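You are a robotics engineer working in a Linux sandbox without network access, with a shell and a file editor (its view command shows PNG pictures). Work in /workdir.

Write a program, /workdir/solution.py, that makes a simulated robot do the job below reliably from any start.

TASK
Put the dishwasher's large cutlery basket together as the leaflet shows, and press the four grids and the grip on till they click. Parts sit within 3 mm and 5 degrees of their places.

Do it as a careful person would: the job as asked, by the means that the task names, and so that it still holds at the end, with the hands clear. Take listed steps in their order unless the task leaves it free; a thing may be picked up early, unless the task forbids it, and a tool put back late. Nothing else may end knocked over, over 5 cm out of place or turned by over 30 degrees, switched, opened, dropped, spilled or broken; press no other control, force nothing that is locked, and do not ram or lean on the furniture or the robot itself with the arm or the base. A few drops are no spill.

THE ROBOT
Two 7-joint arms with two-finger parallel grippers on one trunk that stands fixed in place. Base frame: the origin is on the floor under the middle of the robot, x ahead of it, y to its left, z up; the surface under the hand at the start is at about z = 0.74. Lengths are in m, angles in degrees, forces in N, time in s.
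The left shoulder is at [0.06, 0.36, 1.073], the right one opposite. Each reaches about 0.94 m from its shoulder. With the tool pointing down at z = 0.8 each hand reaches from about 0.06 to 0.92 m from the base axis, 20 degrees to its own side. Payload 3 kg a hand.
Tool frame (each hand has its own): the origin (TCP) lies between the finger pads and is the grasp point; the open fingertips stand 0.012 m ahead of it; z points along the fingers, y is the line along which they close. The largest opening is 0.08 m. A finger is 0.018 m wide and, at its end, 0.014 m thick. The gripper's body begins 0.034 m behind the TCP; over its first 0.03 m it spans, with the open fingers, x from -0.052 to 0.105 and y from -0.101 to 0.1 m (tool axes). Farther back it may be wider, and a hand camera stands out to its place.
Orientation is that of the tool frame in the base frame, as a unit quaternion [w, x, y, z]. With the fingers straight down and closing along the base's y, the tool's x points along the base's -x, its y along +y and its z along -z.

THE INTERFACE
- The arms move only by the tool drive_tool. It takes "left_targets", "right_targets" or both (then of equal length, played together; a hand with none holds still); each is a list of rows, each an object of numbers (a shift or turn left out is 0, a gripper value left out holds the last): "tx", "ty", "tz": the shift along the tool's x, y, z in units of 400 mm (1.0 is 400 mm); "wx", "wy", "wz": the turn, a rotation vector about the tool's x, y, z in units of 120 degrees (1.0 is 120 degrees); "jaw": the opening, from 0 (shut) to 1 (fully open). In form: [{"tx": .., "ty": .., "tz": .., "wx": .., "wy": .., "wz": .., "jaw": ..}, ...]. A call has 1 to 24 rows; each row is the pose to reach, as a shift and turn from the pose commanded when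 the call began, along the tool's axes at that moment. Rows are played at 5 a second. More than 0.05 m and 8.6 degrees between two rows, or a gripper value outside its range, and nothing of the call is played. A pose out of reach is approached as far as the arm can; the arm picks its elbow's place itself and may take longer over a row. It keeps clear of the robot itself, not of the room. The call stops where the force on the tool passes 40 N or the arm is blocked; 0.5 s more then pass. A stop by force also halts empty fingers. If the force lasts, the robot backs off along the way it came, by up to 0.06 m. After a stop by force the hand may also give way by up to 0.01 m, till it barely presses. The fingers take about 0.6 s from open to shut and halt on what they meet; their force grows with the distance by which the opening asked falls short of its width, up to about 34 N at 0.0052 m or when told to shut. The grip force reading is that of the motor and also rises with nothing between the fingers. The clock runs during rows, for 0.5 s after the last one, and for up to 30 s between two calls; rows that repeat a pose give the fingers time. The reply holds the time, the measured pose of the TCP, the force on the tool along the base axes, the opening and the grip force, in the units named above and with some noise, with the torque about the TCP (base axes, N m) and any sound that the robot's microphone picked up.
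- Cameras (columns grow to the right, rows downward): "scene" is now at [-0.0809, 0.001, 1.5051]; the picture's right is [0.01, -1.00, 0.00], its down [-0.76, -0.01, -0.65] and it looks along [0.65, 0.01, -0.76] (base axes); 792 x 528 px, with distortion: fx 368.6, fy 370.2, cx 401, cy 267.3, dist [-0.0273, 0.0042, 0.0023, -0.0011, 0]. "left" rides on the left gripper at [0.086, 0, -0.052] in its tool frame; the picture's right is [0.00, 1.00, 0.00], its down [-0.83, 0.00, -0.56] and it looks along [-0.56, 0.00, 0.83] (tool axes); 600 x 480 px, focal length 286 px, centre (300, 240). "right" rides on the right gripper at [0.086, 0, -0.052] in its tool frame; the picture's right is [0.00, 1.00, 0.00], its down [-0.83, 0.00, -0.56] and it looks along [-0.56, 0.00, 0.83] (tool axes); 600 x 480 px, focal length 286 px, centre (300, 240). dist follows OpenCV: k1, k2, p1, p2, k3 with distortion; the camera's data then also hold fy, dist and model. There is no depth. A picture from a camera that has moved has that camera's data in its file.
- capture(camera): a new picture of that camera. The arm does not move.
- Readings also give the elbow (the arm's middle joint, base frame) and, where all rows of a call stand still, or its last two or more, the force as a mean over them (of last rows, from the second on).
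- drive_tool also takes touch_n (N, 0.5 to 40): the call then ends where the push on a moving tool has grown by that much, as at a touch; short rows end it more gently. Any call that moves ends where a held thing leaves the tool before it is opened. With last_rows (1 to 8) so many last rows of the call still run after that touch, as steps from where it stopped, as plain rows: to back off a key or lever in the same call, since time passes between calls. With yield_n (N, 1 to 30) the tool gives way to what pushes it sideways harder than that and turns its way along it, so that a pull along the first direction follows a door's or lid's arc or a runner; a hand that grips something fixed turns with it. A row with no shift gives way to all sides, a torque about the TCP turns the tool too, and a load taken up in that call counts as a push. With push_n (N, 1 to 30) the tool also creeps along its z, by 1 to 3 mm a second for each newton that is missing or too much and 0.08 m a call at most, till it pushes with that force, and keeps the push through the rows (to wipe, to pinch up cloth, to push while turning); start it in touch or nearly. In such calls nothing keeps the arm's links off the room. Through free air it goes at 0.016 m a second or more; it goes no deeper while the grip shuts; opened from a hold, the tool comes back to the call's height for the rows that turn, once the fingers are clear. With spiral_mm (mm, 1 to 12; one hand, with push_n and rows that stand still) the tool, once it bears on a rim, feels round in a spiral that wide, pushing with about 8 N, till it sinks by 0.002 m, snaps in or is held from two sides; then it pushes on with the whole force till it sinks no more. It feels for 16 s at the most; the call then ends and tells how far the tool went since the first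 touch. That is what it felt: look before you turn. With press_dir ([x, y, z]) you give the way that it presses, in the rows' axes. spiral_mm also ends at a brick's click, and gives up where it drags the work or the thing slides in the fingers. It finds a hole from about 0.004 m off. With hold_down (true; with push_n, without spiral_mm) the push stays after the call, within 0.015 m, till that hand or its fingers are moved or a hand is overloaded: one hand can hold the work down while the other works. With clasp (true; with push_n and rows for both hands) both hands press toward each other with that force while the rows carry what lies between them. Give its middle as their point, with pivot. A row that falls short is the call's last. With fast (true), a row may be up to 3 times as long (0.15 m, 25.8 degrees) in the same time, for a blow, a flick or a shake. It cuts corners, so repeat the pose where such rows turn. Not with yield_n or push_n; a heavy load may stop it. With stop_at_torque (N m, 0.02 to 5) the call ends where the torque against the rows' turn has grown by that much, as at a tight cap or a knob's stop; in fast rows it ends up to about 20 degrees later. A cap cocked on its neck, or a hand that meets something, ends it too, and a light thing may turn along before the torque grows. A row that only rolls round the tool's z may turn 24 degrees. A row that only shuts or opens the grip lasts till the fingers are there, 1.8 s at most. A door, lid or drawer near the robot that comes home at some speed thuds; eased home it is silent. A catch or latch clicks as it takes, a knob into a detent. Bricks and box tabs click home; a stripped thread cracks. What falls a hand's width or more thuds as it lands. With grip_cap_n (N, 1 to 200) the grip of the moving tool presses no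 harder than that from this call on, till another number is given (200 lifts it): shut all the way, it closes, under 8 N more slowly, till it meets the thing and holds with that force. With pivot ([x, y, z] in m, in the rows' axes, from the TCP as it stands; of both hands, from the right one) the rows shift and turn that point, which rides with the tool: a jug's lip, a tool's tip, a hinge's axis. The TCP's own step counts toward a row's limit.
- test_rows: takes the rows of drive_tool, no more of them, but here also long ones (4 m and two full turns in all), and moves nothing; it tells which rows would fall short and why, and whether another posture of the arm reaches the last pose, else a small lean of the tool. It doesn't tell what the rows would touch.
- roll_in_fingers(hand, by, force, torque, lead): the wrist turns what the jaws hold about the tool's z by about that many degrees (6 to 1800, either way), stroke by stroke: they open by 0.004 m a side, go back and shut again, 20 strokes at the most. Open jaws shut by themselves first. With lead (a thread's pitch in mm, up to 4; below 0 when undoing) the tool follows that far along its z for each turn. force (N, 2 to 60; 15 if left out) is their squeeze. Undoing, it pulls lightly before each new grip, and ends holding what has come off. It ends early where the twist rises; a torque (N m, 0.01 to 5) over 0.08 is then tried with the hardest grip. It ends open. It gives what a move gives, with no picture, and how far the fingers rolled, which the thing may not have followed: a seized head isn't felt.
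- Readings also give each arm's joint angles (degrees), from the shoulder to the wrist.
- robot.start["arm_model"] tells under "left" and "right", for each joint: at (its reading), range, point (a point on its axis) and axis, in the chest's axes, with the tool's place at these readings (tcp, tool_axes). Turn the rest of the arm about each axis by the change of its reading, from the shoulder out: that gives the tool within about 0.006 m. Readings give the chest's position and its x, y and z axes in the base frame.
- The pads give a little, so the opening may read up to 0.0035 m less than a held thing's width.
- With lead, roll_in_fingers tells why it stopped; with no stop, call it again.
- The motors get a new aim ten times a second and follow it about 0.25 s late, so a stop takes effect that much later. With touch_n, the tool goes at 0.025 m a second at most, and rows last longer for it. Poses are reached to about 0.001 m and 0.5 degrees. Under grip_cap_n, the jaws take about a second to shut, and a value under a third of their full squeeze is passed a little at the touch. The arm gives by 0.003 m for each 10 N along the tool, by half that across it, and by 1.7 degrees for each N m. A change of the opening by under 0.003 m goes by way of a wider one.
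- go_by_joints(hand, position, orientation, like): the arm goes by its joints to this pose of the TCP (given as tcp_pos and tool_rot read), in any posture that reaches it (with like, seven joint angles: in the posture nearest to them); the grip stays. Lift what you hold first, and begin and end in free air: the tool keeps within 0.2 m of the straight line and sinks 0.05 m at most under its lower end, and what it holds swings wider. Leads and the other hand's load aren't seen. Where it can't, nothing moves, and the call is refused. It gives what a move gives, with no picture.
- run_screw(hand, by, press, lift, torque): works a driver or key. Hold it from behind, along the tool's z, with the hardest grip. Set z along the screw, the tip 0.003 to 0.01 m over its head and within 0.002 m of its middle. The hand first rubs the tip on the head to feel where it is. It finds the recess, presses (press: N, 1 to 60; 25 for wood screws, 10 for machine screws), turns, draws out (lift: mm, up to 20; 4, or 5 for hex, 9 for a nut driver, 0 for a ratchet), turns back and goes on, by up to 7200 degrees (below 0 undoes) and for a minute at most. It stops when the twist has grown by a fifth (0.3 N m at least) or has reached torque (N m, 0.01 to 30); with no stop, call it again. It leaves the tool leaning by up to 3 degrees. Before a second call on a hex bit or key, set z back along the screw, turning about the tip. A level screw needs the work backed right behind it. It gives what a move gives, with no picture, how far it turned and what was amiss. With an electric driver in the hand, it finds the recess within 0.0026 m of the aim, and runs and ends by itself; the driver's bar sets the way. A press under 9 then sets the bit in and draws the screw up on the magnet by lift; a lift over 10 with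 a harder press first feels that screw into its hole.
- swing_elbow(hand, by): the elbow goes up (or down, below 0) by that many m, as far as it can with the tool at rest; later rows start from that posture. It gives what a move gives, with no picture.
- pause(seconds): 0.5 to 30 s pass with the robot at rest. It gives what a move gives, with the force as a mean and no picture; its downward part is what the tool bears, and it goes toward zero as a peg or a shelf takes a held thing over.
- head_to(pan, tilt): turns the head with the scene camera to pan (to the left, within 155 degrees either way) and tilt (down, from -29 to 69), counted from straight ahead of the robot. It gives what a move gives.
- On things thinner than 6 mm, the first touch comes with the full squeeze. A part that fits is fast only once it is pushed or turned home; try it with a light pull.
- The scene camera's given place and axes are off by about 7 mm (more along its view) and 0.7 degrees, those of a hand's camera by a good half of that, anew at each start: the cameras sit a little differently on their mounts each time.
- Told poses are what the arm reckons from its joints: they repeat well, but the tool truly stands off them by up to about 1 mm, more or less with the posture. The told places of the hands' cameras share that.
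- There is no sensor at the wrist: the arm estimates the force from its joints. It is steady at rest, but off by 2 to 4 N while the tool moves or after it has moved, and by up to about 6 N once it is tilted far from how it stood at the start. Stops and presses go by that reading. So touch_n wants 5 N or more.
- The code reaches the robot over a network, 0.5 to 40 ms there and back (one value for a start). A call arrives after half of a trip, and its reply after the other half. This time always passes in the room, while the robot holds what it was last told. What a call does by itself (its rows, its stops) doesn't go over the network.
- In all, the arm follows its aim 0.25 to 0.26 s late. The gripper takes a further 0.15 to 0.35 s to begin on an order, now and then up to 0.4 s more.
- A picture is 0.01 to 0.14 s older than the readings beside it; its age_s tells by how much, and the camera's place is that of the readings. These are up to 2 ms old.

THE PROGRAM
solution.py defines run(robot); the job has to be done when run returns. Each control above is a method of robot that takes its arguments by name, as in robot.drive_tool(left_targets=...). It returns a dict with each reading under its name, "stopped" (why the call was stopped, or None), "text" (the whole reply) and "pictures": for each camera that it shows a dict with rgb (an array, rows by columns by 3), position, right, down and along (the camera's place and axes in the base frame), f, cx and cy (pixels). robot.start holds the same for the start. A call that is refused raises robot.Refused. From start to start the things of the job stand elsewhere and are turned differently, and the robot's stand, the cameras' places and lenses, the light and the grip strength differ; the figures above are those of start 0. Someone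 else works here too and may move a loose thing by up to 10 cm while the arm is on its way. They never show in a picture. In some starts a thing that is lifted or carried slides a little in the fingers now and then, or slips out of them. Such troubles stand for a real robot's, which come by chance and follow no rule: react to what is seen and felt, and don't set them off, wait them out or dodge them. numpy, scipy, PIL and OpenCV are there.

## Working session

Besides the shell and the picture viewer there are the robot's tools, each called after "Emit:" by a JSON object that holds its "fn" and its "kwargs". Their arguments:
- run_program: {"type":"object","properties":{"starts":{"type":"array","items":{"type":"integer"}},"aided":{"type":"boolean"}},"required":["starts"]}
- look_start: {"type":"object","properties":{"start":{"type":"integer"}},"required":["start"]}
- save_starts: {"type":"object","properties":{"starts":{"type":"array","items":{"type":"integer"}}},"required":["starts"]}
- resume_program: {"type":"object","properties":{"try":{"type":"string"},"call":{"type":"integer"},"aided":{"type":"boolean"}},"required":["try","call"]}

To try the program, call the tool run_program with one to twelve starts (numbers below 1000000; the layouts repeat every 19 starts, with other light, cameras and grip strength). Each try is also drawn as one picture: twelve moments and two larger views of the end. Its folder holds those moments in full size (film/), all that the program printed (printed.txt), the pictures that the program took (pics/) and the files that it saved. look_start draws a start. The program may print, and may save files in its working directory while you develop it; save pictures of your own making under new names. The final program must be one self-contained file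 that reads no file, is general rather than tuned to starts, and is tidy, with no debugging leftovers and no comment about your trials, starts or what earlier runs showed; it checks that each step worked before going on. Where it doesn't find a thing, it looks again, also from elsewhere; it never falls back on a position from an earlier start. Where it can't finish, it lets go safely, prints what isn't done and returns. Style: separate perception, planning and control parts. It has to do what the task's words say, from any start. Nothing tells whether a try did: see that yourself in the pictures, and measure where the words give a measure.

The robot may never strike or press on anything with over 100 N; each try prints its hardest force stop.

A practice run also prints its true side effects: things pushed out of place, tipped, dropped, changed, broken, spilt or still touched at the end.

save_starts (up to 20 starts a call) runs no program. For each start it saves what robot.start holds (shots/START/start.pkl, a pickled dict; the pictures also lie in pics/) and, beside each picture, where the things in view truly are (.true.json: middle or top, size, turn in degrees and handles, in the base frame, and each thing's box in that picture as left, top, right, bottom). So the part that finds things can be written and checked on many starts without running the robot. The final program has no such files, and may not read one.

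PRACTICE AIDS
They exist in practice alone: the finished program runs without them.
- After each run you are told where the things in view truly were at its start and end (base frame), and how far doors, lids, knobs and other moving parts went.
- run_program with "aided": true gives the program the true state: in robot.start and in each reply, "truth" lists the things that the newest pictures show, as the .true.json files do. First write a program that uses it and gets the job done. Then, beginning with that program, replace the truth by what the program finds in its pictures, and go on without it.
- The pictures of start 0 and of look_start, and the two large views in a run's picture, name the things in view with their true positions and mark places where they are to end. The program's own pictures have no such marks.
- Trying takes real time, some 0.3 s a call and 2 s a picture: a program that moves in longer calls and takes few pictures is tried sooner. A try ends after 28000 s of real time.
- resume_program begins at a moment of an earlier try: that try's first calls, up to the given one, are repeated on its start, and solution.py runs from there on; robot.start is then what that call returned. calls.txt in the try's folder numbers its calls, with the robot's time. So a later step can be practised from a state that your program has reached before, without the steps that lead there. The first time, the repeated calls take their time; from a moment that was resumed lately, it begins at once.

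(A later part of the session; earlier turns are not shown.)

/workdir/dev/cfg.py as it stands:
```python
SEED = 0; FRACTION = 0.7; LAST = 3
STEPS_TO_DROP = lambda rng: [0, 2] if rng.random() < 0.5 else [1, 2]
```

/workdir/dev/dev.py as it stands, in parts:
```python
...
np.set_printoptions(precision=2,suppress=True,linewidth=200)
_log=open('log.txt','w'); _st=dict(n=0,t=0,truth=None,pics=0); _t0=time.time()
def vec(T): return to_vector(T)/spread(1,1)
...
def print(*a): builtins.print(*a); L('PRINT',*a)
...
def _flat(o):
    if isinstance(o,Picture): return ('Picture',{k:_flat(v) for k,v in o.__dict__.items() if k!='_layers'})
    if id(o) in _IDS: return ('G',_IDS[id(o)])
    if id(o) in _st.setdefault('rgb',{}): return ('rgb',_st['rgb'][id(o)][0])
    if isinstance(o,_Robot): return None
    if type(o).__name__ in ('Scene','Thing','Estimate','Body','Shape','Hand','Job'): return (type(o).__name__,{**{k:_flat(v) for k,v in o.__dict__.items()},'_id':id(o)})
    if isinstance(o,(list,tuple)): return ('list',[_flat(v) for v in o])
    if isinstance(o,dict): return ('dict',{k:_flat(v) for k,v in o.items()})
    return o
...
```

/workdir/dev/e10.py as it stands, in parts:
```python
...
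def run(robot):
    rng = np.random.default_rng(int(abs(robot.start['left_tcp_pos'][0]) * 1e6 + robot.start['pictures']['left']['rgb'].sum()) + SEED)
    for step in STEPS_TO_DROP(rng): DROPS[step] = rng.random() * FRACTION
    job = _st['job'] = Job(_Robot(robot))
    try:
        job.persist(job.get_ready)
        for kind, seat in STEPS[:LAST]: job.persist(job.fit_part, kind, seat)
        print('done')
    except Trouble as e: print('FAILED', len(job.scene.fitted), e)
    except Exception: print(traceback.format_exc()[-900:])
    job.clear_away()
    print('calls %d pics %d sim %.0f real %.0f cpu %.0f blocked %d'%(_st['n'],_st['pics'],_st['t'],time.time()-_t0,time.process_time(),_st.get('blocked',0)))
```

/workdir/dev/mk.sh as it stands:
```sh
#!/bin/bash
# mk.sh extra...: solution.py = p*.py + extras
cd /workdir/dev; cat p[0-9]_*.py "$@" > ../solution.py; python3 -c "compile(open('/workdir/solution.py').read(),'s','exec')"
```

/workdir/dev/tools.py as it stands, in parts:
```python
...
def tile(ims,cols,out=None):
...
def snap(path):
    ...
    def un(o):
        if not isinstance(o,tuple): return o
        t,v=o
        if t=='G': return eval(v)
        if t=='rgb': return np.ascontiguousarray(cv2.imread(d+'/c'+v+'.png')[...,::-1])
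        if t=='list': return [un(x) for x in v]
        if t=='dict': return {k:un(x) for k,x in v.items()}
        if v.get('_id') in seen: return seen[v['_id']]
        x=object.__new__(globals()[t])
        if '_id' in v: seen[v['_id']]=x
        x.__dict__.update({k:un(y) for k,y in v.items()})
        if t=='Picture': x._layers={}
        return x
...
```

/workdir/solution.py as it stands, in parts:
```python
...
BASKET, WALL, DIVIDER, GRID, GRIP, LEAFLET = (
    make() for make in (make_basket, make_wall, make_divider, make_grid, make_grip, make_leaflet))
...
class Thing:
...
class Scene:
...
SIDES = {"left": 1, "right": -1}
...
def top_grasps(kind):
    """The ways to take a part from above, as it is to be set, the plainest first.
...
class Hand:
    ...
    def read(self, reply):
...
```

Emit:
{"fn": "run_program", "kwargs": {"starts": [0,2,3,5,6,13], "aided": true}}

```text
start 0: the program ran to its end; ended at 104 s after 45 calls; force stops 0; side effects: none; picture: runs/018_start0/film.png
truly, at the start (base frame, m): large cutlery basket middle [0.533, 0.048, 0.786], turned -33.0 degrees; handle wall middle [0.534, 0.379, 0.808], turned -87.0 degrees; small divider middle [0.626, 0.439, 0.788], turned -87.0 degrees; small divider middle [0.631, 0.329, 0.788], turned -87.0 degrees; small divider middle [0.721, 0.444, 0.788], turned -87.0 degrees; small divider middle [0.726, 0.334, 0.788], turned -87.0 degrees; spoon grid middle [0.77, -0.174, 0.756], turned -93.0 degrees; spoon grid middle [0.688, -0.294, 0.756], turned 169.0 degrees; spoon grid middle [0.619, -0.386, 0.756], turned -7.0 degrees; spoon grid middle [0.489, -0.346, 0.756], turned 5.0 degrees; handle grip middle [0.799, -0.321, 0.752], turned 29.0 degrees; parts tray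 middle [0.677, -0.327, 0.746], turned -89.0 degrees; parts tray middle [0.639, 0.385, 0.754], turned -87.0 degrees
truly, at the end (base frame, m): large cutlery basket middle [0.533, 0.048, 0.786], turned -33.0 degrees; handle wall middle [0.534, 0.379, 0.808], turned -87.0 degrees; small divider middle [0.626, 0.439, 0.788], turned -87.0 degrees; small divider middle [0.631, 0.329, 0.788], turned -87.0 degrees; small divider middle [0.721, 0.444, 0.788], turned -87.0 degrees; small divider middle [0.726, 0.334, 0.788], turned -87.0 degrees; spoon grid middle [0.77, -0.174, 0.756], turned -93.0 degrees; spoon grid middle [0.688, -0.294, 0.756], turned 169.0 degrees; spoon grid middle [0.619, -0.386, 0.756], turned -7.0 degrees; spoon grid middle [0.489, -0.346, 0.756], turned 5.0 degrees; handle grip middle [0.799, -0.321, 0.752], turned 29.0 degrees; dish soap bar middle [0.605, -0.7, 0.748], turned -87.0 degrees; parts tray middle [0.639, 0.385, 0.754], turned -87.0 degrees
wb')); return f(self, *a)
                                                                                                                                                        ~^^^^^^^^^^
  File "solution.py", line 1593, in pick
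    self.check(part, [self.picture(hand), *aside])
    ~~~~~~~~~~^^^^^^^^^^^^^^^^^^^^^^^^^^^^^^^^^^^^
  File "solution.py", line 1543, in check
    if not self.scene.confirm(part, pictures):
           ~~~~~~~~~~~~~~~~~~^^^^^^^^^^^^^^^^
  File "solution.py", line 1815, in g
    pickle.dump(_flat([name,self,*a]),open('s%03d_%s%s.pkl'%(_st['n'],name,'_'+a[1].name.split()[-1] if name=='detect' else ''),'wb')); t=time.process_time()
    ~~~~~~~~~~~^^^^^^^^^^^^^^^^^^^^^^^^^^^^^^^^^^^^^^^^^^^^^^^^^^^^^^^^^^^^^^^^^^^^^^^^^^^^^^^^^^^^^^^^^^^^^^^^^^^^^^^^^^^^^^^^^^^^^^^
_pickle.PicklingError: Can't pickle <class '<run_path>.Grasp'>: import of module '<run_path>' failed

calls 45 pics 13 sim 104 real 195 cpu 54 blocked 0

start 2: the program ran to its end; ended at 100 s after 46 calls; force stops 0; side effects: none; picture: runs/018_start2/film.png
truly, at the start (base frame, m): large cutlery basket middle [0.62, -0.025, 0.786], turned -161.0 degrees; handle wall middle [0.522, 0.283, 0.808], turned -85.0 degrees; small divider middle [0.612, 0.346, 0.788], turned -85.0 degrees; small divider middle [0.622, 0.236, 0.788], turned -85.0 degrees; small divider middle [0.707, 0.354, 0.788], turned -85.0 degrees; small divider middle [0.716, 0.244, 0.788], turned -85.0 degrees; spoon grid middle [0.533, -0.407, 0.758], turned 85.0 degrees; spoon grid middle [0.845, -0.446, 0.758], turned -56.0 degrees; spoon grid middle [0.476, -0.267, 0.752], turned -132.0 degrees; spoon grid middle [0.606, -0.522, 0.756], turned 42.0 degrees; handle grip middle [0.759, -0.55, 0.752], turned -142.0 degrees; parts tray middle [0.627, 0.292, 0.754], turned -85.0 degrees; parts tray middle [0.674, -0.461, 0.746], turned -93.0 degrees
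truly, at the end (base frame, m): large cutlery basket middle [0.62, -0.025, 0.786], turned -161.0 degrees; handle wall middle [0.522, 0.283, 0.808], turned -85.0 degrees; small divider middle [0.612, 0.346, 0.788], turned -85.0 degrees; small divider middle [0.622, 0.236, 0.788], turned -85.0 degrees; small divider middle [0.707, 0.354, 0.788], turned -85.0 degrees; small divider middle [0.716, 0.244, 0.788], turned -85.0 degrees; spoon grid middle [0.533, -0.407, 0.758], turned 85.0 degrees; spoon grid middle [0.845, -0.446, 0.758], turned -56.0 degrees; spoon grid middle [0.476, -0.267, 0.752], turned -132.0 degrees; spoon grid middle [0.606, -0.522, 0.756], turned 42.0 degrees; handle grip middle [0.759, -0.55, 0.752], turned -142.0 degrees
wb')); return f(self, *a)
                                                                                                                                                        ~^^^^^^^^^^
  File "solution.py", line 1593, in pick
    self.check(part, [self.picture(hand), *aside])
    ~~~~~~~~~~^^^^^^^^^^^^^^^^^^^^^^^^^^^^^^^^^^^^
  File "solution.py", line 1543, in check
    if not self.scene.confirm(part, pictures):
           ~~~~~~~~~~~~~~~~~~^^^^^^^^^^^^^^^^
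  File "solution.py", line 1815, in g
    pickle.dump(_flat([name,self,*a]),open('s%03d_%s%s.pkl'%(_st['n'],name,'_'+a[1].name.split()[-1] if name=='detect' else ''),'wb')); t=time.process_time()
    ~~~~~~~~~~~^^^^^^^^^^^^^^^^^^^^^^^^^^^^^^^^^^^^^^^^^^^^^^^^^^^^^^^^^^^^^^^^^^^^^^^^^^^^^^^^^^^^^^^^^^^^^^^^^^^^^^^^^^^^^^^^^^^^^^^
_pickle.PicklingError: Can't pickle <class '<run_path>.Grasp'>: import of module '<run_path>' failed

calls 46 pics 13 sim 100 real 180 cpu 51 blocked 0

start 3: the program ran to its end; ended at 117 s after 46 calls; force stops 0; side effects: none; picture: runs/018_start3/film.png
truly, at the start (base frame, m): large cutlery basket middle [0.622, 0.019, 0.786], turned -36.0 degrees; handle wall middle [0.593, 0.387, 0.808], turned -91.0 degrees; small divider middle [0.689, 0.44, 0.788], turned -91.0 degrees; small divider middle [0.687, 0.33, 0.788], turned -91.0 degrees; small divider middle [0.784, 0.439, 0.788], turned -91.0 degrees; small divider middle [0.782, 0.329, 0.788], turned -91.0 degrees; spoon grid middle [0.547, -0.191, 0.755], turned 58.0 degrees; spoon grid middle [0.663, -0.278, 0.757], turned 133.0 degrees; spoon grid middle [0.718, -0.458, 0.757], turned -163.0 degrees; spoon grid middle [0.593, -0.39, 0.756], turned 135.0 degrees; handle grip middle [0.83, -0.349, 0.752], turned -149.0 degrees; parts tray middle [0.707, -0.366, 0.746], turned -95.0 degrees; parts tray middle [0.698, 0.385, 0.754], turned -91.0 degrees; cutlery basket leaflet middle [0.951, 0.006, 0.873], turned -90.0 degrees
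truly, at the end (base frame, m): large cutlery basket middle [0.622, 0.019, 0.786], turned -36.0 degrees; handle wall middle [0.593, 0.387, 0.808], turned -91.0 degrees; small divider middle [0.689, 0.44, 0.788], turned -91.0 degrees; small divider middle [0.687, 0.33, 0.788], turned -91.0 degrees; small divider middle [0.784, 0.439, 0.788], turned -91.0 degrees; small divider middle [0.782, 0.329, 0.788], turned -91.0 degrees; spoon grid middle [0.547, -0.191, 0.755], turned 58.0 degrees; spoon grid middle [0.663, -0.278, 0.757], turned 133.0 degrees; spoon grid middle [0.718, -0.458, 0.757], turned -163.0 degrees; spoon grid middle [0.593, -0.39, 0.756], turned 135.0 degrees; handle grip middle [0.83, -0.349, 0.752], turned -149.0 degrees
wb')); return f(self, *a)
                                                                                                                                                        ~^^^^^^^^^^
  File "solution.py", line 1593, in pick
    self.check(part, [self.picture(hand), *aside])
    ~~~~~~~~~~^^^^^^^^^^^^^^^^^^^^^^^^^^^^^^^^^^^^
  File "solution.py", line 1543, in check
    if not self.scene.confirm(part, pictures):
           ~~~~~~~~~~~~~~~~~~^^^^^^^^^^^^^^^^
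  File "solution.py", line 1815, in g
    pickle.dump(_flat([name,self,*a]),open('s%03d_%s%s.pkl'%(_st['n'],name,'_'+a[1].name.split()[-1] if name=='detect' else ''),'wb')); t=time.process_time()
    ~~~~~~~~~~~^^^^^^^^^^^^^^^^^^^^^^^^^^^^^^^^^^^^^^^^^^^^^^^^^^^^^^^^^^^^^^^^^^^^^^^^^^^^^^^^^^^^^^^^^^^^^^^^^^^^^^^^^^^^^^^^^^^^^^^
_pickle.PicklingError: Can't pickle <class '<run_path>.Grasp'>: import of module '<run_path>' failed

calls 46 pics 13 sim 116 real 193 cpu 66 blocked 0

start 5: the program ran to its end; ended at 104 s after 45 calls; force stops 0; side effects: none; picture: runs/018_start5/film.png
truly, at the start (base frame, m): large cutlery basket middle [0.463, 0.021, 0.786], turned -24.0 degrees; handle wall middle [0.566, 0.428, 0.808], turned -97.0 degrees; small divider middle [0.668, 0.471, 0.788], turned -97.0 degrees; small divider middle [0.653, 0.362, 0.788], turned -97.0 degrees; small divider middle [0.762, 0.458, 0.788], turned -97.0 degrees; small divider middle [0.748, 0.349, 0.788], turned -97.0 degrees; spoon grid middle [0.688, -0.338, 0.756], turned 164.0 degrees; spoon grid middle [0.756, -0.205, 0.758], turned 152.0 degrees; spoon grid middle [0.646, -0.169, 0.755], turned -141.0 degrees; spoon grid middle [0.72, -0.463, 0.758], turned -145.0 degrees; handle grip middle [0.581, -0.354, 0.752], turned 155.0 degrees; parts tray middle [0.683, -0.334, 0.746], turned -91.0 degrees; parts tray middle [0.671, 0.415, 0.754], turned -97.0 degrees
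truly, at the end (base frame, m): large cutlery basket middle [0.463, 0.021, 0.786], turned -24.0 degrees; handle wall middle [0.566, 0.428, 0.808], turned -97.0 degrees; small divider middle [0.668, 0.471, 0.788], turned -97.0 degrees; small divider middle [0.653, 0.362, 0.788], turned -97.0 degrees; small divider middle [0.762, 0.458, 0.788], turned -97.0 degrees; small divider middle [0.748, 0.349, 0.788], turned -97.0 degrees; spoon grid middle [0.688, -0.338, 0.756], turned 164.0 degrees; spoon grid middle [0.756, -0.205, 0.758], turned 152.0 degrees; spoon grid middle [0.646, -0.169, 0.755], turned -141.0 degrees; spoon grid middle [0.72, -0.463, 0.758], turned -145.0 degrees; handle grip middle [0.581, -0.354, 0.752], turned 155.0 degrees; dish soap bar middle [0.605, -0.7, 0.748], turned -87.0 degrees
wb')); return f(self, *a)
                                                                                                                                                        ~^^^^^^^^^^
  File "solution.py", line 1593, in pick
    self.check(part, [self.picture(hand), *aside])
    ~~~~~~~~~~^^^^^^^^^^^^^^^^^^^^^^^^^^^^^^^^^^^^
  File "solution.py", line 1543, in check
    if not self.scene.confirm(part, pictures):
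           ~~~~~~~~~~~~~~~~~~^^^^^^^^^^^^^^^^
  File "solution.py", line 1815, in g
    pickle.dump(_flat([name,self,*a]),open('s%03d_%s%s.pkl'%(_st['n'],name,'_'+a[1].name.split()[-1] if name=='detect' else ''),'wb')); t=time.process_time()
    ~~~~~~~~~~~^^^^^^^^^^^^^^^^^^^^^^^^^^^^^^^^^^^^^^^^^^^^^^^^^^^^^^^^^^^^^^^^^^^^^^^^^^^^^^^^^^^^^^^^^^^^^^^^^^^^^^^^^^^^^^^^^^^^^^^
_pickle.PicklingError: Can't pickle <class '<run_path>.Grasp'>: import of module '<run_path>' failed

calls 45 pics 13 sim 104 real 195 cpu 57 blocked 0

start 6: the program ran to its end; ended at 101 s after 45 calls; force stops 0; side effects: none; picture: runs/018_start6/film.png
truly, at the start (base frame, m): large cutlery basket middle [0.535, 0.018, 0.786], turned -152.0 degrees; handle wall middle [0.577, 0.362, 0.808], turned -88.0 degrees; small divider middle [0.671, 0.42, 0.788], turned -88.0 degrees; small divider middle [0.674, 0.311, 0.788], turned -88.0 degrees; small divider middle [0.766, 0.424, 0.788], turned -88.0 degrees; small divider middle [0.769, 0.314, 0.788], turned -88.0 degrees; spoon grid middle [0.513, -0.317, 0.755], turned 47.0 degrees; spoon grid middle [0.578, -0.154, 0.752], turned 128.0 degrees; spoon grid middle [0.689, -0.458, 0.756], turned -100.0 degrees; spoon grid middle [0.728, -0.064, 0.752], turned -7.0 degrees; handle grip middle [0.607, -0.375, 0.752], turned 145.0 degrees; parts tray middle [0.682, 0.366, 0.754], turned -88.0 degrees; parts tray middle [0.703, -0.401, 0.746], turned -100.0 degrees
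truly, at the end (base frame, m): large cutlery basket middle [0.535, 0.018, 0.786], turned -152.0 degrees; handle wall middle [0.577, 0.362, 0.808], turned -88.0 degrees; small divider middle [0.671, 0.42, 0.788], turned -88.0 degrees; small divider middle [0.674, 0.311, 0.788], turned -88.0 degrees; small divider middle [0.766, 0.424, 0.788], turned -88.0 degrees; small divider middle [0.769, 0.314, 0.788], turned -88.0 degrees; spoon grid middle [0.513, -0.317, 0.755], turned 47.0 degrees; spoon grid middle [0.578, -0.154, 0.752], turned 128.0 degrees; spoon grid middle [0.689, -0.458, 0.756], turned -100.0 degrees; spoon grid middle [0.728, -0.064, 0.752], turned -7.0 degrees; handle grip middle [0.607, -0.375, 0.752], turned 145.0 degrees
wb')); return f(self, *a)
                                                                                                                                                        ~^^^^^^^^^^
  File "solution.py", line 1593, in pick
    self.check(part, [self.picture(hand), *aside])
    ~~~~~~~~~~^^^^^^^^^^^^^^^^^^^^^^^^^^^^^^^^^^^^
  File "solution.py", line 1543, in check
    if not self.scene.confirm(part, pictures):
           ~~~~~~~~~~~~~~~~~~^^^^^^^^^^^^^^^^
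  File "solution.py", line 1815, in g
    pickle.dump(_flat([name,self,*a]),open('s%03d_%s%s.pkl'%(_st['n'],name,'_'+a[1].name.split()[-1] if name=='detect' else ''),'wb')); t=time.process_time()
    ~~~~~~~~~~~^^^^^^^^^^^^^^^^^^^^^^^^^^^^^^^^^^^^^^^^^^^^^^^^^^^^^^^^^^^^^^^^^^^^^^^^^^^^^^^^^^^^^^^^^^^^^^^^^^^^^^^^^^^^^^^^^^^^^^^
_pickle.PicklingError: Can't pickle <class '<run_path>.Grasp'>: import of module '<run_path>' failed

calls 45 pics 13 sim 101 real 185 cpu 55 blocked 0

start 13: the program ran to its end; ended at 96 s after 45 calls; force stops 0; side effects: none; picture: runs/018_start13/film.png
truly, at the start (base frame, m): large cutlery basket middle [0.596, 0.09, 0.786], turned -8.0 degrees; handle wall middle [0.568, 0.477, 0.808], turned -94.0 degrees; small divider middle [0.666, 0.526, 0.788], turned -94.0 degrees; small divider middle [0.659, 0.416, 0.788], turned -94.0 degrees; small divider middle [0.761, 0.519, 0.788], turned -94.0 degrees; small divider middle [0.754, 0.41, 0.788], turned -94.0 degrees; spoon grid middle [0.575, -0.126, 0.755], turned -62.0 degrees; spoon grid middle [0.678, -0.057, 0.752], turned 7.0 degrees; spoon grid middle [0.759, -0.367, 0.756], turned -112.0 degrees; spoon grid middle [0.582, -0.442, 0.756], turned 178.0 degrees; handle grip middle [0.558, -0.328, 0.752], turned -167.0 degrees; parts tray middle [0.673, -0.295, 0.746], turned -90.0 degrees; parts tray middle [0.673, 0.47, 0.754], turned -94.0 degrees; cutlery basket leaflet middle [0.894, 0.079, 0.873], turned -88.0 degrees
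truly, at the end (base frame, m): large cutlery basket middle [0.596, 0.09, 0.786], turned -8.0 degrees; handle wall middle [0.568, 0.477, 0.808], turned -94.0 degrees; small divider middle [0.666, 0.526, 0.788], turned -94.0 degrees; small divider middle [0.659, 0.416, 0.788], turned -94.0 degrees; small divider middle [0.761, 0.519, 0.788], turned -94.0 degrees; small divider middle [0.754, 0.41, 0.788], turned -94.0 degrees; spoon grid middle [0.575, -0.126, 0.755], turned -62.0 degrees; spoon grid middle [0.678, -0.057, 0.752], turned 7.0 degrees; spoon grid middle [0.759, -0.367, 0.756], turned -112.0 degrees; spoon grid middle [0.582, -0.442, 0.756], turned 178.0 degrees; handle grip middle [0.558, -0.328, 0.752], turned -167.0 degrees; dish soap bar middle [0.605, -0.65, 0.748], turned -87.0 degrees; parts tray middle [0.673, 0.47, 0.754], turned -94.0 degrees
wb')); return f(self, *a)
                                                                                                                                                        ~^^^^^^^^^^
  File "solution.py", line 1593, in pick
    self.check(part, [self.picture(hand), *aside])
    ~~~~~~~~~~^^^^^^^^^^^^^^^^^^^^^^^^^^^^^^^^^^^^
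  File "solution.py", line 1543, in check
    if not self.scene.confirm(part, pictures):
           ~~~~~~~~~~~~~~~~~~^^^^^^^^^^^^^^^^
  File "solution.py", line 1815, in g
    pickle.dump(_flat([name,self,*a]),open('s%03d_%s%s.pkl'%(_st['n'],name,'_'+a[1].name.split()[-1] if name=='detect' else ''),'wb')); t=time.process_time()
    ~~~~~~~~~~~^^^^^^^^^^^^^^^^^^^^^^^^^^^^^^^^^^^^^^^^^^^^^^^^^^^^^^^^^^^^^^^^^^^^^^^^^^^^^^^^^^^^^^^^^^^^^^^^^^^^^^^^^^^^^^^^^^^^^^^
_pickle.PicklingError: Can't pickle <class '<run_path>.Grasp'>: import of module '<run_path>' failed

calls 45 pics 13 sim 96 real 172 cpu 52 blocked 0
```

```bash
cd /workdir/dev; sed -i "s/    if isinstance(o,_Robot): return None/    if isinstance(o,(_Robot,Grasp)) or callable(o): return None/" dev.py; sed -i 's/format_exc()\[-900:\]/format_exc()[-500:]/' dev.py e10.py; ./mk.sh dev.py e10.py cfg.py
```

```text
(no output)
```

Emit:
{"fn": "run_program", "kwargs": {"starts": [0,2], "aided": true}}

```text
start 0: the program ran to its end; ended at 118 s after 56 calls; force stops 0; side effects: none; picture: runs/019_start0/film.png
truly, at the start (base frame, m): large cutlery basket middle [0.533, 0.048, 0.786], turned -33.0 degrees; handle wall middle [0.534, 0.379, 0.808], turned -87.0 degrees; small divider middle [0.626, 0.439, 0.788], turned -87.0 degrees; small divider middle [0.631, 0.329, 0.788], turned -87.0 degrees; small divider middle [0.721, 0.444, 0.788], turned -87.0 degrees; small divider middle [0.726, 0.334, 0.788], turned -87.0 degrees; spoon grid middle [0.77, -0.174, 0.756], turned -93.0 degrees; spoon grid middle [0.688, -0.294, 0.756], turned 169.0 degrees; spoon grid middle [0.619, -0.386, 0.756], turned -7.0 degrees; spoon grid middle [0.489, -0.346, 0.756], turned 5.0 degrees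; handle grip middle [0.799, -0.321, 0.752], turned 29.0 degrees; parts tray middle [0.677, -0.327, 0.746], turned -89.0 degrees; parts tray middle [0.639, 0.385, 0.754], turned -87.0 degrees
truly, at the end (base frame, m): large cutlery basket middle [0.533, 0.048, 0.786], turned -33.0 degrees; handle wall middle [0.53, 0.046, 0.818], turned -32.0 degrees; small divider middle [0.626, 0.439, 0.788], turned -87.0 degrees; small divider middle [0.631, 0.329, 0.788], turned -87.0 degrees; small divider middle [0.721, 0.444, 0.788], turned -87.0 degrees; small divider middle [0.726, 0.334, 0.788], turned -87.0 degrees; spoon grid middle [0.77, -0.174, 0.756], turned -93.0 degrees; spoon grid middle [0.688, -0.294, 0.756], turned 169.0 degrees; spoon grid middle [0.619, -0.386, 0.756], turned -7.0 degrees; spoon grid middle [0.489, -0.346, 0.756], turned 5.0 degrees; handle grip middle [0.799, -0.321, 0.752], turned 29.0 degrees; dish soap bar middle [0.605, -0.7, 0.748], turned -87.0 degrees; parts tray middle [0.639, 0.385, 0.754], turned -87.0 degrees
Trying again: the handle wall slipped out of the left hand.
d)[:self.missing(kind)]
                  ~~~~~~~~~~~^^^^^^^^^^^^^^^
  File "solution.py", line 1815, in g
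    pickle.dump(_flat([name,self,*a]),open('s%03d_%s%s.pkl'%(_st['n'],name,'_'+a[1].name.split()[-1] if name=='detect' else ''),'wb')); t=time.process_time()
    ~~~~~~~~~~~^^^^^^^^^^^^^^^^^^^^^^^^^^^^^^^^^^^^^^^^^^^^^^^^^^^^^^^^^^^^^^^^^^^^^^^^^^^^^^^^^^^^^^^^^^^^^^^^^^^^^^^^^^^^^^^^^^^^^^^
_pickle.PicklingError: Can't pickle <class '<run_path>.Kind'>: import of module '<run_path>' failed

calls 56 pics 14 sim 118 real 152 cpu 57 blocked 0

start 2: the program ran to its end; ended at 114 s after 57 calls; force stops 0; side effects: none; picture: runs/019_start2/film.png
truly, at the start (base frame, m): large cutlery basket middle [0.62, -0.025, 0.786], turned -161.0 degrees; handle wall middle [0.522, 0.283, 0.808], turned -85.0 degrees; small divider middle [0.612, 0.346, 0.788], turned -85.0 degrees; small divider middle [0.622, 0.236, 0.788], turned -85.0 degrees; small divider middle [0.707, 0.354, 0.788], turned -85.0 degrees; small divider middle [0.716, 0.244, 0.788], turned -85.0 degrees; spoon grid middle [0.533, -0.407, 0.758], turned 85.0 degrees; spoon grid middle [0.845, -0.446, 0.758], turned -56.0 degrees; spoon grid middle [0.476, -0.267, 0.752], turned -132.0 degrees; spoon grid middle [0.606, -0.522, 0.756], turned 42.0 degrees; handle grip middle [0.759, -0.55, 0.752], turned -142.0 degrees; parts tray middle [0.627, 0.292, 0.754], turned -85.0 degrees; parts tray middle [0.674, -0.461, 0.746], turned -93.0 degrees
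truly, at the end (base frame, m): large cutlery basket middle [0.62, -0.025, 0.786], turned -161.0 degrees; handle wall middle [0.612, 0.193, 0.802], turned -48.0 degrees; small divider middle [0.612, 0.346, 0.788], turned -85.0 degrees; small divider middle [0.623, 0.236, 0.788], turned -85.0 degrees; small divider middle [0.707, 0.354, 0.788], turned -85.0 degrees; small divider middle [0.716, 0.244, 0.788], turned -85.0 degrees; spoon grid middle [0.533, -0.407, 0.758], turned 85.0 degrees; spoon grid middle [0.845, -0.446, 0.758], turned -56.0 degrees; spoon grid middle [0.476, -0.267, 0.752], turned -132.0 degrees; spoon grid middle [0.606, -0.522, 0.756], turned 42.0 degrees; handle grip middle [0.759, -0.55, 0.752], turned -142.0 degrees
Trying again: the handle wall slipped out of the left hand.
d)[:self.missing(kind)]
                  ~~~~~~~~~~~^^^^^^^^^^^^^^^
  File "solution.py", line 1815, in g
    pickle.dump(_flat([name,self,*a]),open('s%03d_%s%s.pkl'%(_st['n'],name,'_'+a[1].name.split()[-1] if name=='detect' else ''),'wb')); t=time.process_time()
    ~~~~~~~~~~~^^^^^^^^^^^^^^^^^^^^^^^^^^^^^^^^^^^^^^^^^^^^^^^^^^^^^^^^^^^^^^^^^^^^^^^^^^^^^^^^^^^^^^^^^^^^^^^^^^^^^^^^^^^^^^^^^^^^^^^
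_pickle.PicklingError: Can't pickle <class '<run_path>.Kind'>: import of module '<run_path>' failed

calls 57 pics 14 sim 114 real 147 cpu 55 blocked 0
```

```bash
cd /workdir/dev; sed -i "s/    if isinstance(o,(list,tuple)): return/    if isinstance(o,set): return ('set',[_flat(v) for v in o])\n    if isinstance(o,(list,tuple)): return/" dev.py; sed -i "s/        if t=='list': return/        if t=='set': return {un(x) for x in v}\n        if t=='list': return/" tools.py; sed -i "s/        if t=='Picture': x._layers={}/        if t=='Picture': x._layers={}\n        if t=='Scene' and not hasattr(x,'dropped'): x.dropped=set()\n        if t=='Thing': x.tried=[]/" tools.py; ./mk.sh dev.py e10.py cfg.py; tail -12 ../runs/019_start0/log.txt | cut -c1-200; python3 -c "
from tools import *
tile([cv2.imread(sorted(glob.glob('/workdir/runs/019_start%d/c0*.png'%s))[-1])[::-1,::-1] for s in (0,2)],2,'a')"
```

```text
   53 l t=113 n=5 p=[ 430.3  105.5 1005.3] y=-30 l=0 F=[1. 0. 2.] g=79.4  [ 43 -12  -9  -2  49]
   54 pic left
      track basket [-0.4  -0.47 -0.79 -0.12  0.07 -0.01] 0.71/0.71/419
PRINT d)[:self.missing(kind)]
                  ~~~~~~~~~~~^^^^^^^^^^^^^^^
  File "solution.py", line 1815, in g
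    pickle.dump(_flat([name,self,*a]),open('s%03d_%s%s.pkl'%(_st['n'],name,'_'+a[1].name.split()[-1] if name=='detect' else ''),'wb')); t=time.process_time()
    ~~~~~~~~~~~^^^^^^^^^^^^^^^^^^^^^^^^^^^^^^^^^^^^^^^^^^^^^^^^^^^^^^^^^^^^^^^^^^^^^^^^^^^^^^^^^^^^^^^^^^^^^^^^^^^^^^^^^^^^^^^^^^^^^^^
_pickle.PicklingError: Can't pickle <class '<run_path>.Kind'>: import of module '<run_path>' failed

   56 l t=118 n=13 p=[ 378.7  520.9 1080.9] y=15 l=0 F=[ 1. -1.  1.] g=79.4  [  7 -40 -30 -20  68]
PRINT calls 56 pics 14 sim 118 real 152 cpu 57 blocked 0
```

View /workdir/pics/a.png

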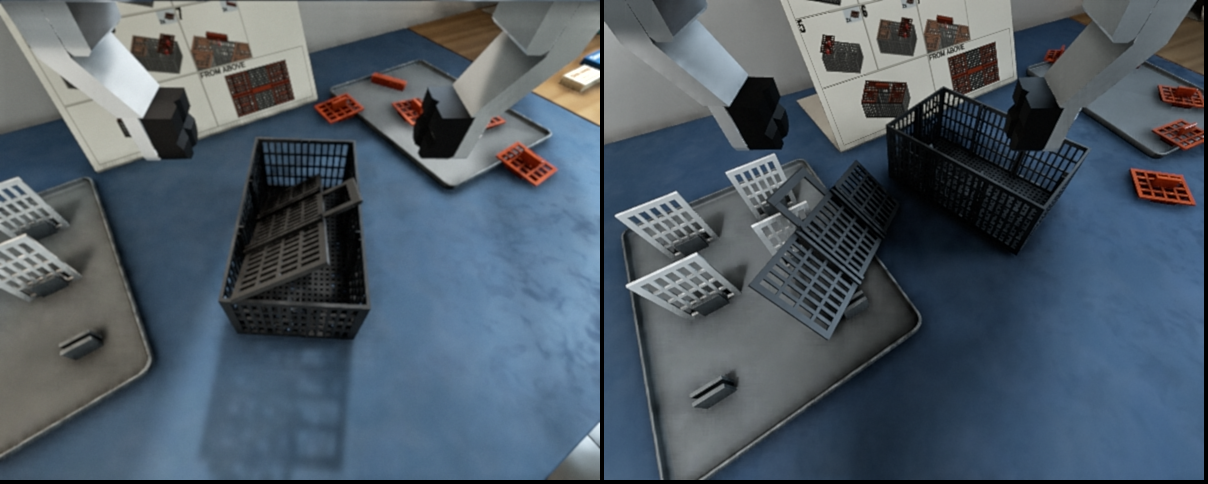

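```bash
cd /workdir/dev; cat > cfg.py <<'EOF'
SEED = 0; FRACTION = 0.55; LAST = 4
STEPS_TO_DROP = lambda rng: [1, 3]
EOF
./mk.sh dev.py e10.py cfg.py; python3 - <<'EOF'
import re
s=open('/workdir/solution.py').read()
exec(compile(s.replace("_log=open('log.txt','w')","_log=open('/tmp/log.txt','w')"),'s','exec'))
S=Scene(); S.dropped.add(WALL); S.loose=[Thing(WALL,np.eye(4),[('left',top_grasps(WALL)[0])])]
print(len(pickle.dumps(_flat([S,face_grasps,SIDES]))))
EOF
```

```text
510
```

Emit:
{"fn": "run_program", "kwargs": {"starts": [0,2,3], "aided": true}}

```text
start 0: the program ran to its end; ended at 614 s after 293 calls; force stops 1, the hardest at 40 N; side effects: none; picture: runs/020_start0/film.png
truly, at the start (base frame, m): large cutlery basket middle [0.533, 0.048, 0.786], turned -33.0 degrees; handle wall middle [0.534, 0.379, 0.808], turned -87.0 degrees; small divider middle [0.626, 0.439, 0.788], turned -87.0 degrees; small divider middle [0.631, 0.329, 0.788], turned -87.0 degrees; small divider middle [0.721, 0.444, 0.788], turned -87.0 degrees; small divider middle [0.726, 0.334, 0.788], turned -87.0 degrees; spoon grid middle [0.77, -0.174, 0.756], turned -93.0 degrees; spoon grid middle [0.688, -0.294, 0.756], turned 169.0 degrees; spoon grid middle [0.619, -0.386, 0.756], turned -7.0 degrees; spoon grid middle [0.489, -0.346, 0.756], turned 5.0 degrees; handle grip middle [0.799, -0.321, 0.752], turned 29.0 degrees; parts tray middle [0.677, -0.327, 0.746], turned -89.0 degrees; parts tray middle [0.639, 0.385, 0.754], turned -87.0 degrees
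truly, at the end (base frame, m): large cutlery basket middle [0.534, 0.049, 0.786], turned -33.0 degrees; handle wall middle [0.534, 0.049, 0.808], turned -33.0 degrees; small divider middle [0.548, 0.002, 0.788], turned -123.0 degrees; small divider middle [0.581, 0.334, 0.745], turned -124.0 degrees; small divider middle [0.521, 0.095, 0.788], turned -123.0 degrees; small divider middle [0.583, 0.055, 0.788], turned -123.0 degrees; spoon grid middle [0.77, -0.174, 0.756], turned -93.0 degrees; spoon grid middle [0.688, -0.294, 0.756], turned 169.0 degrees; spoon grid middle [0.619, -0.386, 0.756], turned -7.0 degrees; spoon grid middle [0.489, -0.346, 0.756], turned 5.0 degrees; handle grip middle [0.799, -0.321, 0.752], turned 29.0 degrees; dish soap bar middle [0.605, -0.7, 0.748], turned -87.0 degrees
Trying again: the divider slipped out of the left hand.
Trying again: the divider slipped out of the left hand.
Trying again: the fingers didn't get hold of the divider.
Trying again: the fingers didn't get hold of the divider.
Trying again: the fingers didn't get hold of the divider.
Trying again: the fingers didn't get hold of the divider.
Trying again: the fingers didn't get hold of the divider.
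Trying again: the fingers didn't get hold of the divider.
Trying again: the fingers didn't get hold of the divider.
Trying again: the fingers didn't get hold of the divider.
Trying again: the fingers didn't get hold of the divider.
done
calls 293 pics 64 sim 614 real 968 cpu 350 blocked 0

start 2: the program ran to its end; ended at 458 s after 248 calls; force stops 0; side effects: none; picture: runs/020_start2/film.png
truly, at the start (base frame, m): large cutlery basket middle [0.62, -0.025, 0.786], turned -161.0 degrees; handle wall middle [0.522, 0.283, 0.808], turned -85.0 degrees; small divider middle [0.612, 0.346, 0.788], turned -85.0 degrees; small divider middle [0.622, 0.236, 0.788], turned -85.0 degrees; small divider middle [0.707, 0.354, 0.788], turned -85.0 degrees; small divider middle [0.716, 0.244, 0.788], turned -85.0 degrees; spoon grid middle [0.533, -0.407, 0.758], turned 85.0 degrees; spoon grid middle [0.845, -0.446, 0.758], turned -56.0 degrees; spoon grid middle [0.476, -0.267, 0.752], turned -132.0 degrees; spoon grid middle [0.606, -0.522, 0.756], turned 42.0 degrees; handle grip middle [0.759, -0.55, 0.752], turned -142.0 degrees; parts tray middle [0.627, 0.292, 0.754], turned -85.0 degrees; parts tray middle [0.674, -0.461, 0.746], turned -93.0 degrees
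truly, at the end (base frame, m): large cutlery basket middle [0.619, -0.026, 0.786], turned -160.0 degrees; handle wall middle [0.619, -0.026, 0.808], turned 20.0 degrees; small divider middle [0.573, -0.009, 0.788], turned -70.0 degrees; small divider middle [0.664, -0.043, 0.788], turned -71.0 degrees; small divider middle [0.671, 0.259, 0.758], turned -81.0 degrees; small divider middle [0.594, -0.068, 0.788], turned -71.0 degrees; spoon grid middle [0.533, -0.407, 0.758], turned 85.0 degrees; spoon grid middle [0.845, -0.446, 0.758], turned -56.0 degrees; spoon grid middle [0.476, -0.267, 0.752], turned -132.0 degrees; spoon grid middle [0.606, -0.522, 0.756], turned 42.0 degrees; handle grip middle [0.759, -0.55, 0.752], turned -142.0 degrees
Trying again: the divider slipped out of the left hand.
Trying again: the divider slipped out of the left hand.
Trying again: the fingers didn't get hold of the divider.
Trying again: the fingers didn't get hold of the divider.
Trying again: the fingers didn't get hold of the divider.
Trying again: the fingers didn't get hold of the divider.
done
calls 248 pics 52 sim 458 real 662 cpu 202 blocked 1

start 3: the program ran to its end; ended at 452 s after 225 calls; force stops 2, the hardest at 40 N; side effects: none; picture: runs/020_start3/film.png
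truly, at the start (base frame, m): large cutlery basket middle [0.622, 0.019, 0.786], turned -36.0 degrees; handle wall middle [0.593, 0.387, 0.808], turned -91.0 degrees; small divider middle [0.689, 0.44, 0.788], turned -91.0 degrees; small divider middle [0.687, 0.33, 0.788], turned -91.0 degrees; small divider middle [0.784, 0.439, 0.788], turned -91.0 degrees; small divider middle [0.782, 0.329, 0.788], turned -91.0 degrees; spoon grid middle [0.547, -0.191, 0.755], turned 58.0 degrees; spoon grid middle [0.663, -0.278, 0.757], turned 133.0 degrees; spoon grid middle [0.718, -0.458, 0.757], turned -163.0 degrees; spoon grid middle [0.593, -0.39, 0.756], turned 135.0 degrees; handle grip middle [0.83, -0.349, 0.752], turned -149.0 degrees; parts tray middle [0.707, -0.366, 0.746], turned -95.0 degrees; parts tray middle [0.698, 0.385, 0.754], turned -91.0 degrees; cutlery basket leaflet middle [0.951, 0.006, 0.873], turned -90.0 degrees
truly, at the end (base frame, m): large cutlery basket middle [0.621, 0.018, 0.786], turned -36.0 degrees; handle wall middle [0.621, 0.018, 0.808], turned -36.0 degrees; small divider middle [0.723, 0.342, 0.76], turned -86.0 degrees; small divider middle [0.669, 0.022, 0.788], turned -126.0 degrees; small divider middle [0.632, -0.029, 0.788], turned -126.0 degrees; small divider middle [0.609, 0.065, 0.788], turned 54.0 degrees; spoon grid middle [0.547, -0.191, 0.755], turned 58.0 degrees; spoon grid middle [0.663, -0.278, 0.757], turned 133.0 degrees; spoon grid middle [0.718, -0.458, 0.757], turned -163.0 degrees; spoon grid middle [0.593, -0.39, 0.756], turned 135.0 degrees; handle grip middle [0.83, -0.349, 0.752], turned -149.0 degrees
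Trying again: the divider slipped out of the left hand.
Trying again: the divider slipped out of the left hand.
Trying again: the fingers didn't get hold of the divider.
Trying again: the fingers didn't get hold of the divider.
done
calls 225 pics 47 sim 452 real 671 cpu 210 blocked 0
```

```bash
cd /workdir/runs; for s in 0 2 3; do echo "##### $s"; grep -E -A1 '^DROP|> detect' 020_start$s/log.txt | grep -E 'DROP|divider \[' | cut -c1-120; grep -E -B4 "get hold" 020_start$s/log.txt | grep -E ' T8|g=[0-9]\.|g=5|stopped' | cut -c1-130 | head -14;  grep -E '>> (drag|hand_over|pick_by)' 020_start$s/log.txt | cut -c1-130 | uniq | head; done
```

```text
##### 0
        divider [725.9 334.1 744.6] yaw 93.2 lean 1.0 err [-0.9  0.1  0.6] 0.2
DROP 1 1 14
        divider [599.3 307.6 745.7] yaw -138.6 lean 90.0 err [0.2 0.6 0.7] 0.4
DROP 3 9 17
  >> pick_by_face divider [599.3 307.6 745.7] yaw -138.6 lean 90.0 err [-5.8 -0.4  0.7] 1.4
   167 l t=426 n=9 p=[566.3 351.8 780.1] y=-49 l=1 F=[ 2. -2.  2.] g=79.8 T8 stopped in row 6 (left hand): the force on the tool c
   177 l t=437 n=9 p=[575.6 340.9 780.2] y=-50 l=1 F=[ 1. -0.  2.] g=79.8 T8 stopped in row 6 (left hand): the force on the tool c
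   187 l t=449 n=9 p=[556.5 364.5 761.2] y=-50 l=1 F=[ 1. -2.  2.] g=79.8 T8 stopped in row 9 (left hand): the force on the tool c
   188 l t=451 n=1 p=[556.5 364.4 761.9] y=-50 l=0 F=[ 1. -3.  4.] g=0.0  [ 2 28 -2  3 17]
   199 l t=463 n=9 p=[571.3 351.5 780.2] y=-37 l=1 F=[ 1. -3.  1.] g=78.0 T8 stopped in row 6 (left hand): the force on the tool c
   209 l t=474 n=9 p=[582.3 343.4 780.4] y=-37 l=0 F=[ 0. -0.  2.] g=78.0 T8 stopped in row 6 (left hand): the force on the tool c
   219 l t=486 n=9 p=[558.4 361.3 760.8] y=-37 l=0 F=[-1. -1.  2.] g=78.0 T8 stopped in row 9 (left hand): the force on the tool c
   229 l t=497 n=9 p=[572.1 351.3 780.6] y=-37 l=0 F=[ 2. -2.  3.] g=78.0 T8 stopped in row 6 (left hand): the force on the tool c
   239 l t=508 n=9 p=[583.1 342.7 780.3] y=-37 l=1 F=[1. 0. 2.] g=78.0 T8 stopped in row 6 (left hand): the force on the tool chan
   249 l t=520 n=9 p=[559.3 360.7 760.3] y=-37 l=1 F=[ 3. -1. -0.] g=78.0 T8 stopped in row 9 (left hand): the force on the tool c
   250 l t=522 n=1 p=[558.5 360.7 762.1] y=-37 l=1 F=[-1. -1.  0.] g=33.9  stops so far: 1, the hardest at 40 N stopped in row 1 (
  >> pick_by_face divider [599.3 307.6 745.7] yaw -138.6 lean 90.0 err [-5.8 -0.4  0.7] 1.4
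  >> pick_by_face divider [546.4 375.1 747.4] yaw 40.4 lean 90.7 err [-1.1  0.5  1.8] 0.4
  >> pick_by_face divider [546.7 375.  747.8] yaw 40.2 lean 90.8 err [-0.9  0.4  2.2] 0.2
  >> pick_by_face divider [546.8 375.2 747.6] yaw 40.2 lean 90.6 err [-0.8  0.6  2.2] 0.2
  >> pick_by_face divider [546.8 369.5 747.8] yaw 53.1 lean 90.8 err [-1.   0.1  2.2] 0.1
  >> pick_by_face divider [547.3 369.3 746.9] yaw 53.0 lean 90.5 err [-0.6 -0.2  1.5] 0.0
  >> pick_by_face divider [546.8 369.5 746.6] yaw 53.1 lean 90.2 err [-1.   0.1  1.4] 0.1
  >> pick_by_face divider [547.3 369.8 747. ] yaw 52.8 lean 90.3 err [-0.7  0.2  1.8] -0.2
  >> pick_by_face divider [547.5 369.4 746.8] yaw 52.7 lean 90.5 err [-0.5 -0.2  1.4] -0.3
  >> pick_by_face divider [547.8 369.2 746.7] yaw 52.9 lean 90.2 err [-1.1 -0.4  1.5] -0.1
##### 2
        divider [612.  344.8 743.1] yaw 94.3 lean 0.1 err [ 0.1 -1.2 -0.9] -0.7
DROP 1 4 19
        divider [484.9 243.9 747.3] yaw 108.1 lean 91.1 err [-0.2 -0.5  1.5] -0.9
DROP 3 5 17
        divider [707.1 265.  744.2] yaw -81.6 lean 72.6 err [ 0.5  0.  -0.6] -0.6
   162 r t=334 n=9 p=[514.5 254.8 780.1] y=18 l=1 F=[-2.  2.  2.] g=80.0 T8 stopped in row 6 (right hand): the force on the tool c
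   175 l t=352 n=9 p=[514.  254.3 780.4] y=18 l=0 F=[-1.  1.  0.] g=80.0 T8 stopped in row 6 (left hand): the force on the tool ch
   187 r t=369 n=9 p=[499.3 249.  780. ] y=18 l=0 F=[-3.  1.  1.] g=80.0 T8 stopped in row 6 (right hand): the force on the tool c
   201 l t=388 n=9 p=[528.1 257.5 779.9] y=19 l=1 F=[ 1. -0.  1.] g=80.0 T8 stopped in row 6 (left hand): the force on the tool ch
  >> pick_by_face divider [484.9 243.9 747.3] yaw 108.1 lean 91.1 err [-1.2 -0.5  1.5] -0.9
  >> pick_by_face divider [485.3 244.8 746.5] yaw 108.5 lean 89.9 err [-1.   0.8  1.6] -0.5
  >> pick_by_face divider [485.5 244.4 746.7] yaw 108.5 lean 89.8 err [-0.8  0.4  1.8] -0.5
  >> pick_by_face divider [486.  244.9 746.7] yaw 108.5 lean 89.9 err [-0.3  0.8  1.7] -0.5
  >> pick_by_face divider [485.8 244.4 747.9] yaw 108.6 lean 91.1 err [-1.5  0.4  2.1] -0.4
  >> hand_over
##### 3
        divider [687.8 329.8 743.3] yaw 88.6 lean 0.2 err [ 0.7 -0.1 -0.7] -0.4
DROP 1 8 26
        divider [772.9  68.3 743.2] yaw -152.2 lean 89.3 err [-1.6  1.2  2.7] -0.2
DROP 3 6 16
        divider [764.  345.7 744.7] yaw -85.9 lean 70.9 err [-0.5  0.6 -0.9] 0.1
   168 l t=345 n=9 p=[747.4 179.7 752.3] y=-63 l=0 F=[ 0. -0.  5.] g=79.7 T8 [ 153  -78 -119  -71   65]
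   169 l t=346 n=1 p=[746.2 178.5 752.5] y=-63 l=0 F=[-1. -2.  2.] g=73.5  stops so far: 1, the hardest at 40 N stopped in row 1 (
   180 l t=358 n=9 p=[753.  168.2 752.4] y=-63 l=1 F=[1. 1. 4.] g=79.8 T8 stops so far: 1, the hardest at 40 N [ 156  -79 -119  -7
   181 l t=359 n=1 p=[752.8 168.2 752.5] y=-62 l=1 F=[-2.  0.  3.] g=76.6  stops so far: 2, the hardest at 40 N stopped in row 1 (
  >> pick_by_face divider [772.9  68.3 743.2] yaw -152.2 lean 89.3 err [-1.6  1.2  2.7] -0.2
  >> drag divider [772.9  68.3 743.2] yaw -152.2 lean 89.3 err [-1.6  1.2  2.7] -0.2
  >> pick_by_face divider [733.2 207.  742.9] yaw 27.6 lean 90.4 err [-0.4 -0.   1.6] -0.4
  >> pick_by_face divider [732.4 206.8 743.8] yaw 27.7 lean 90.6 err [-0.1  0.9  2.3] -0.3
  >> hand_over
```

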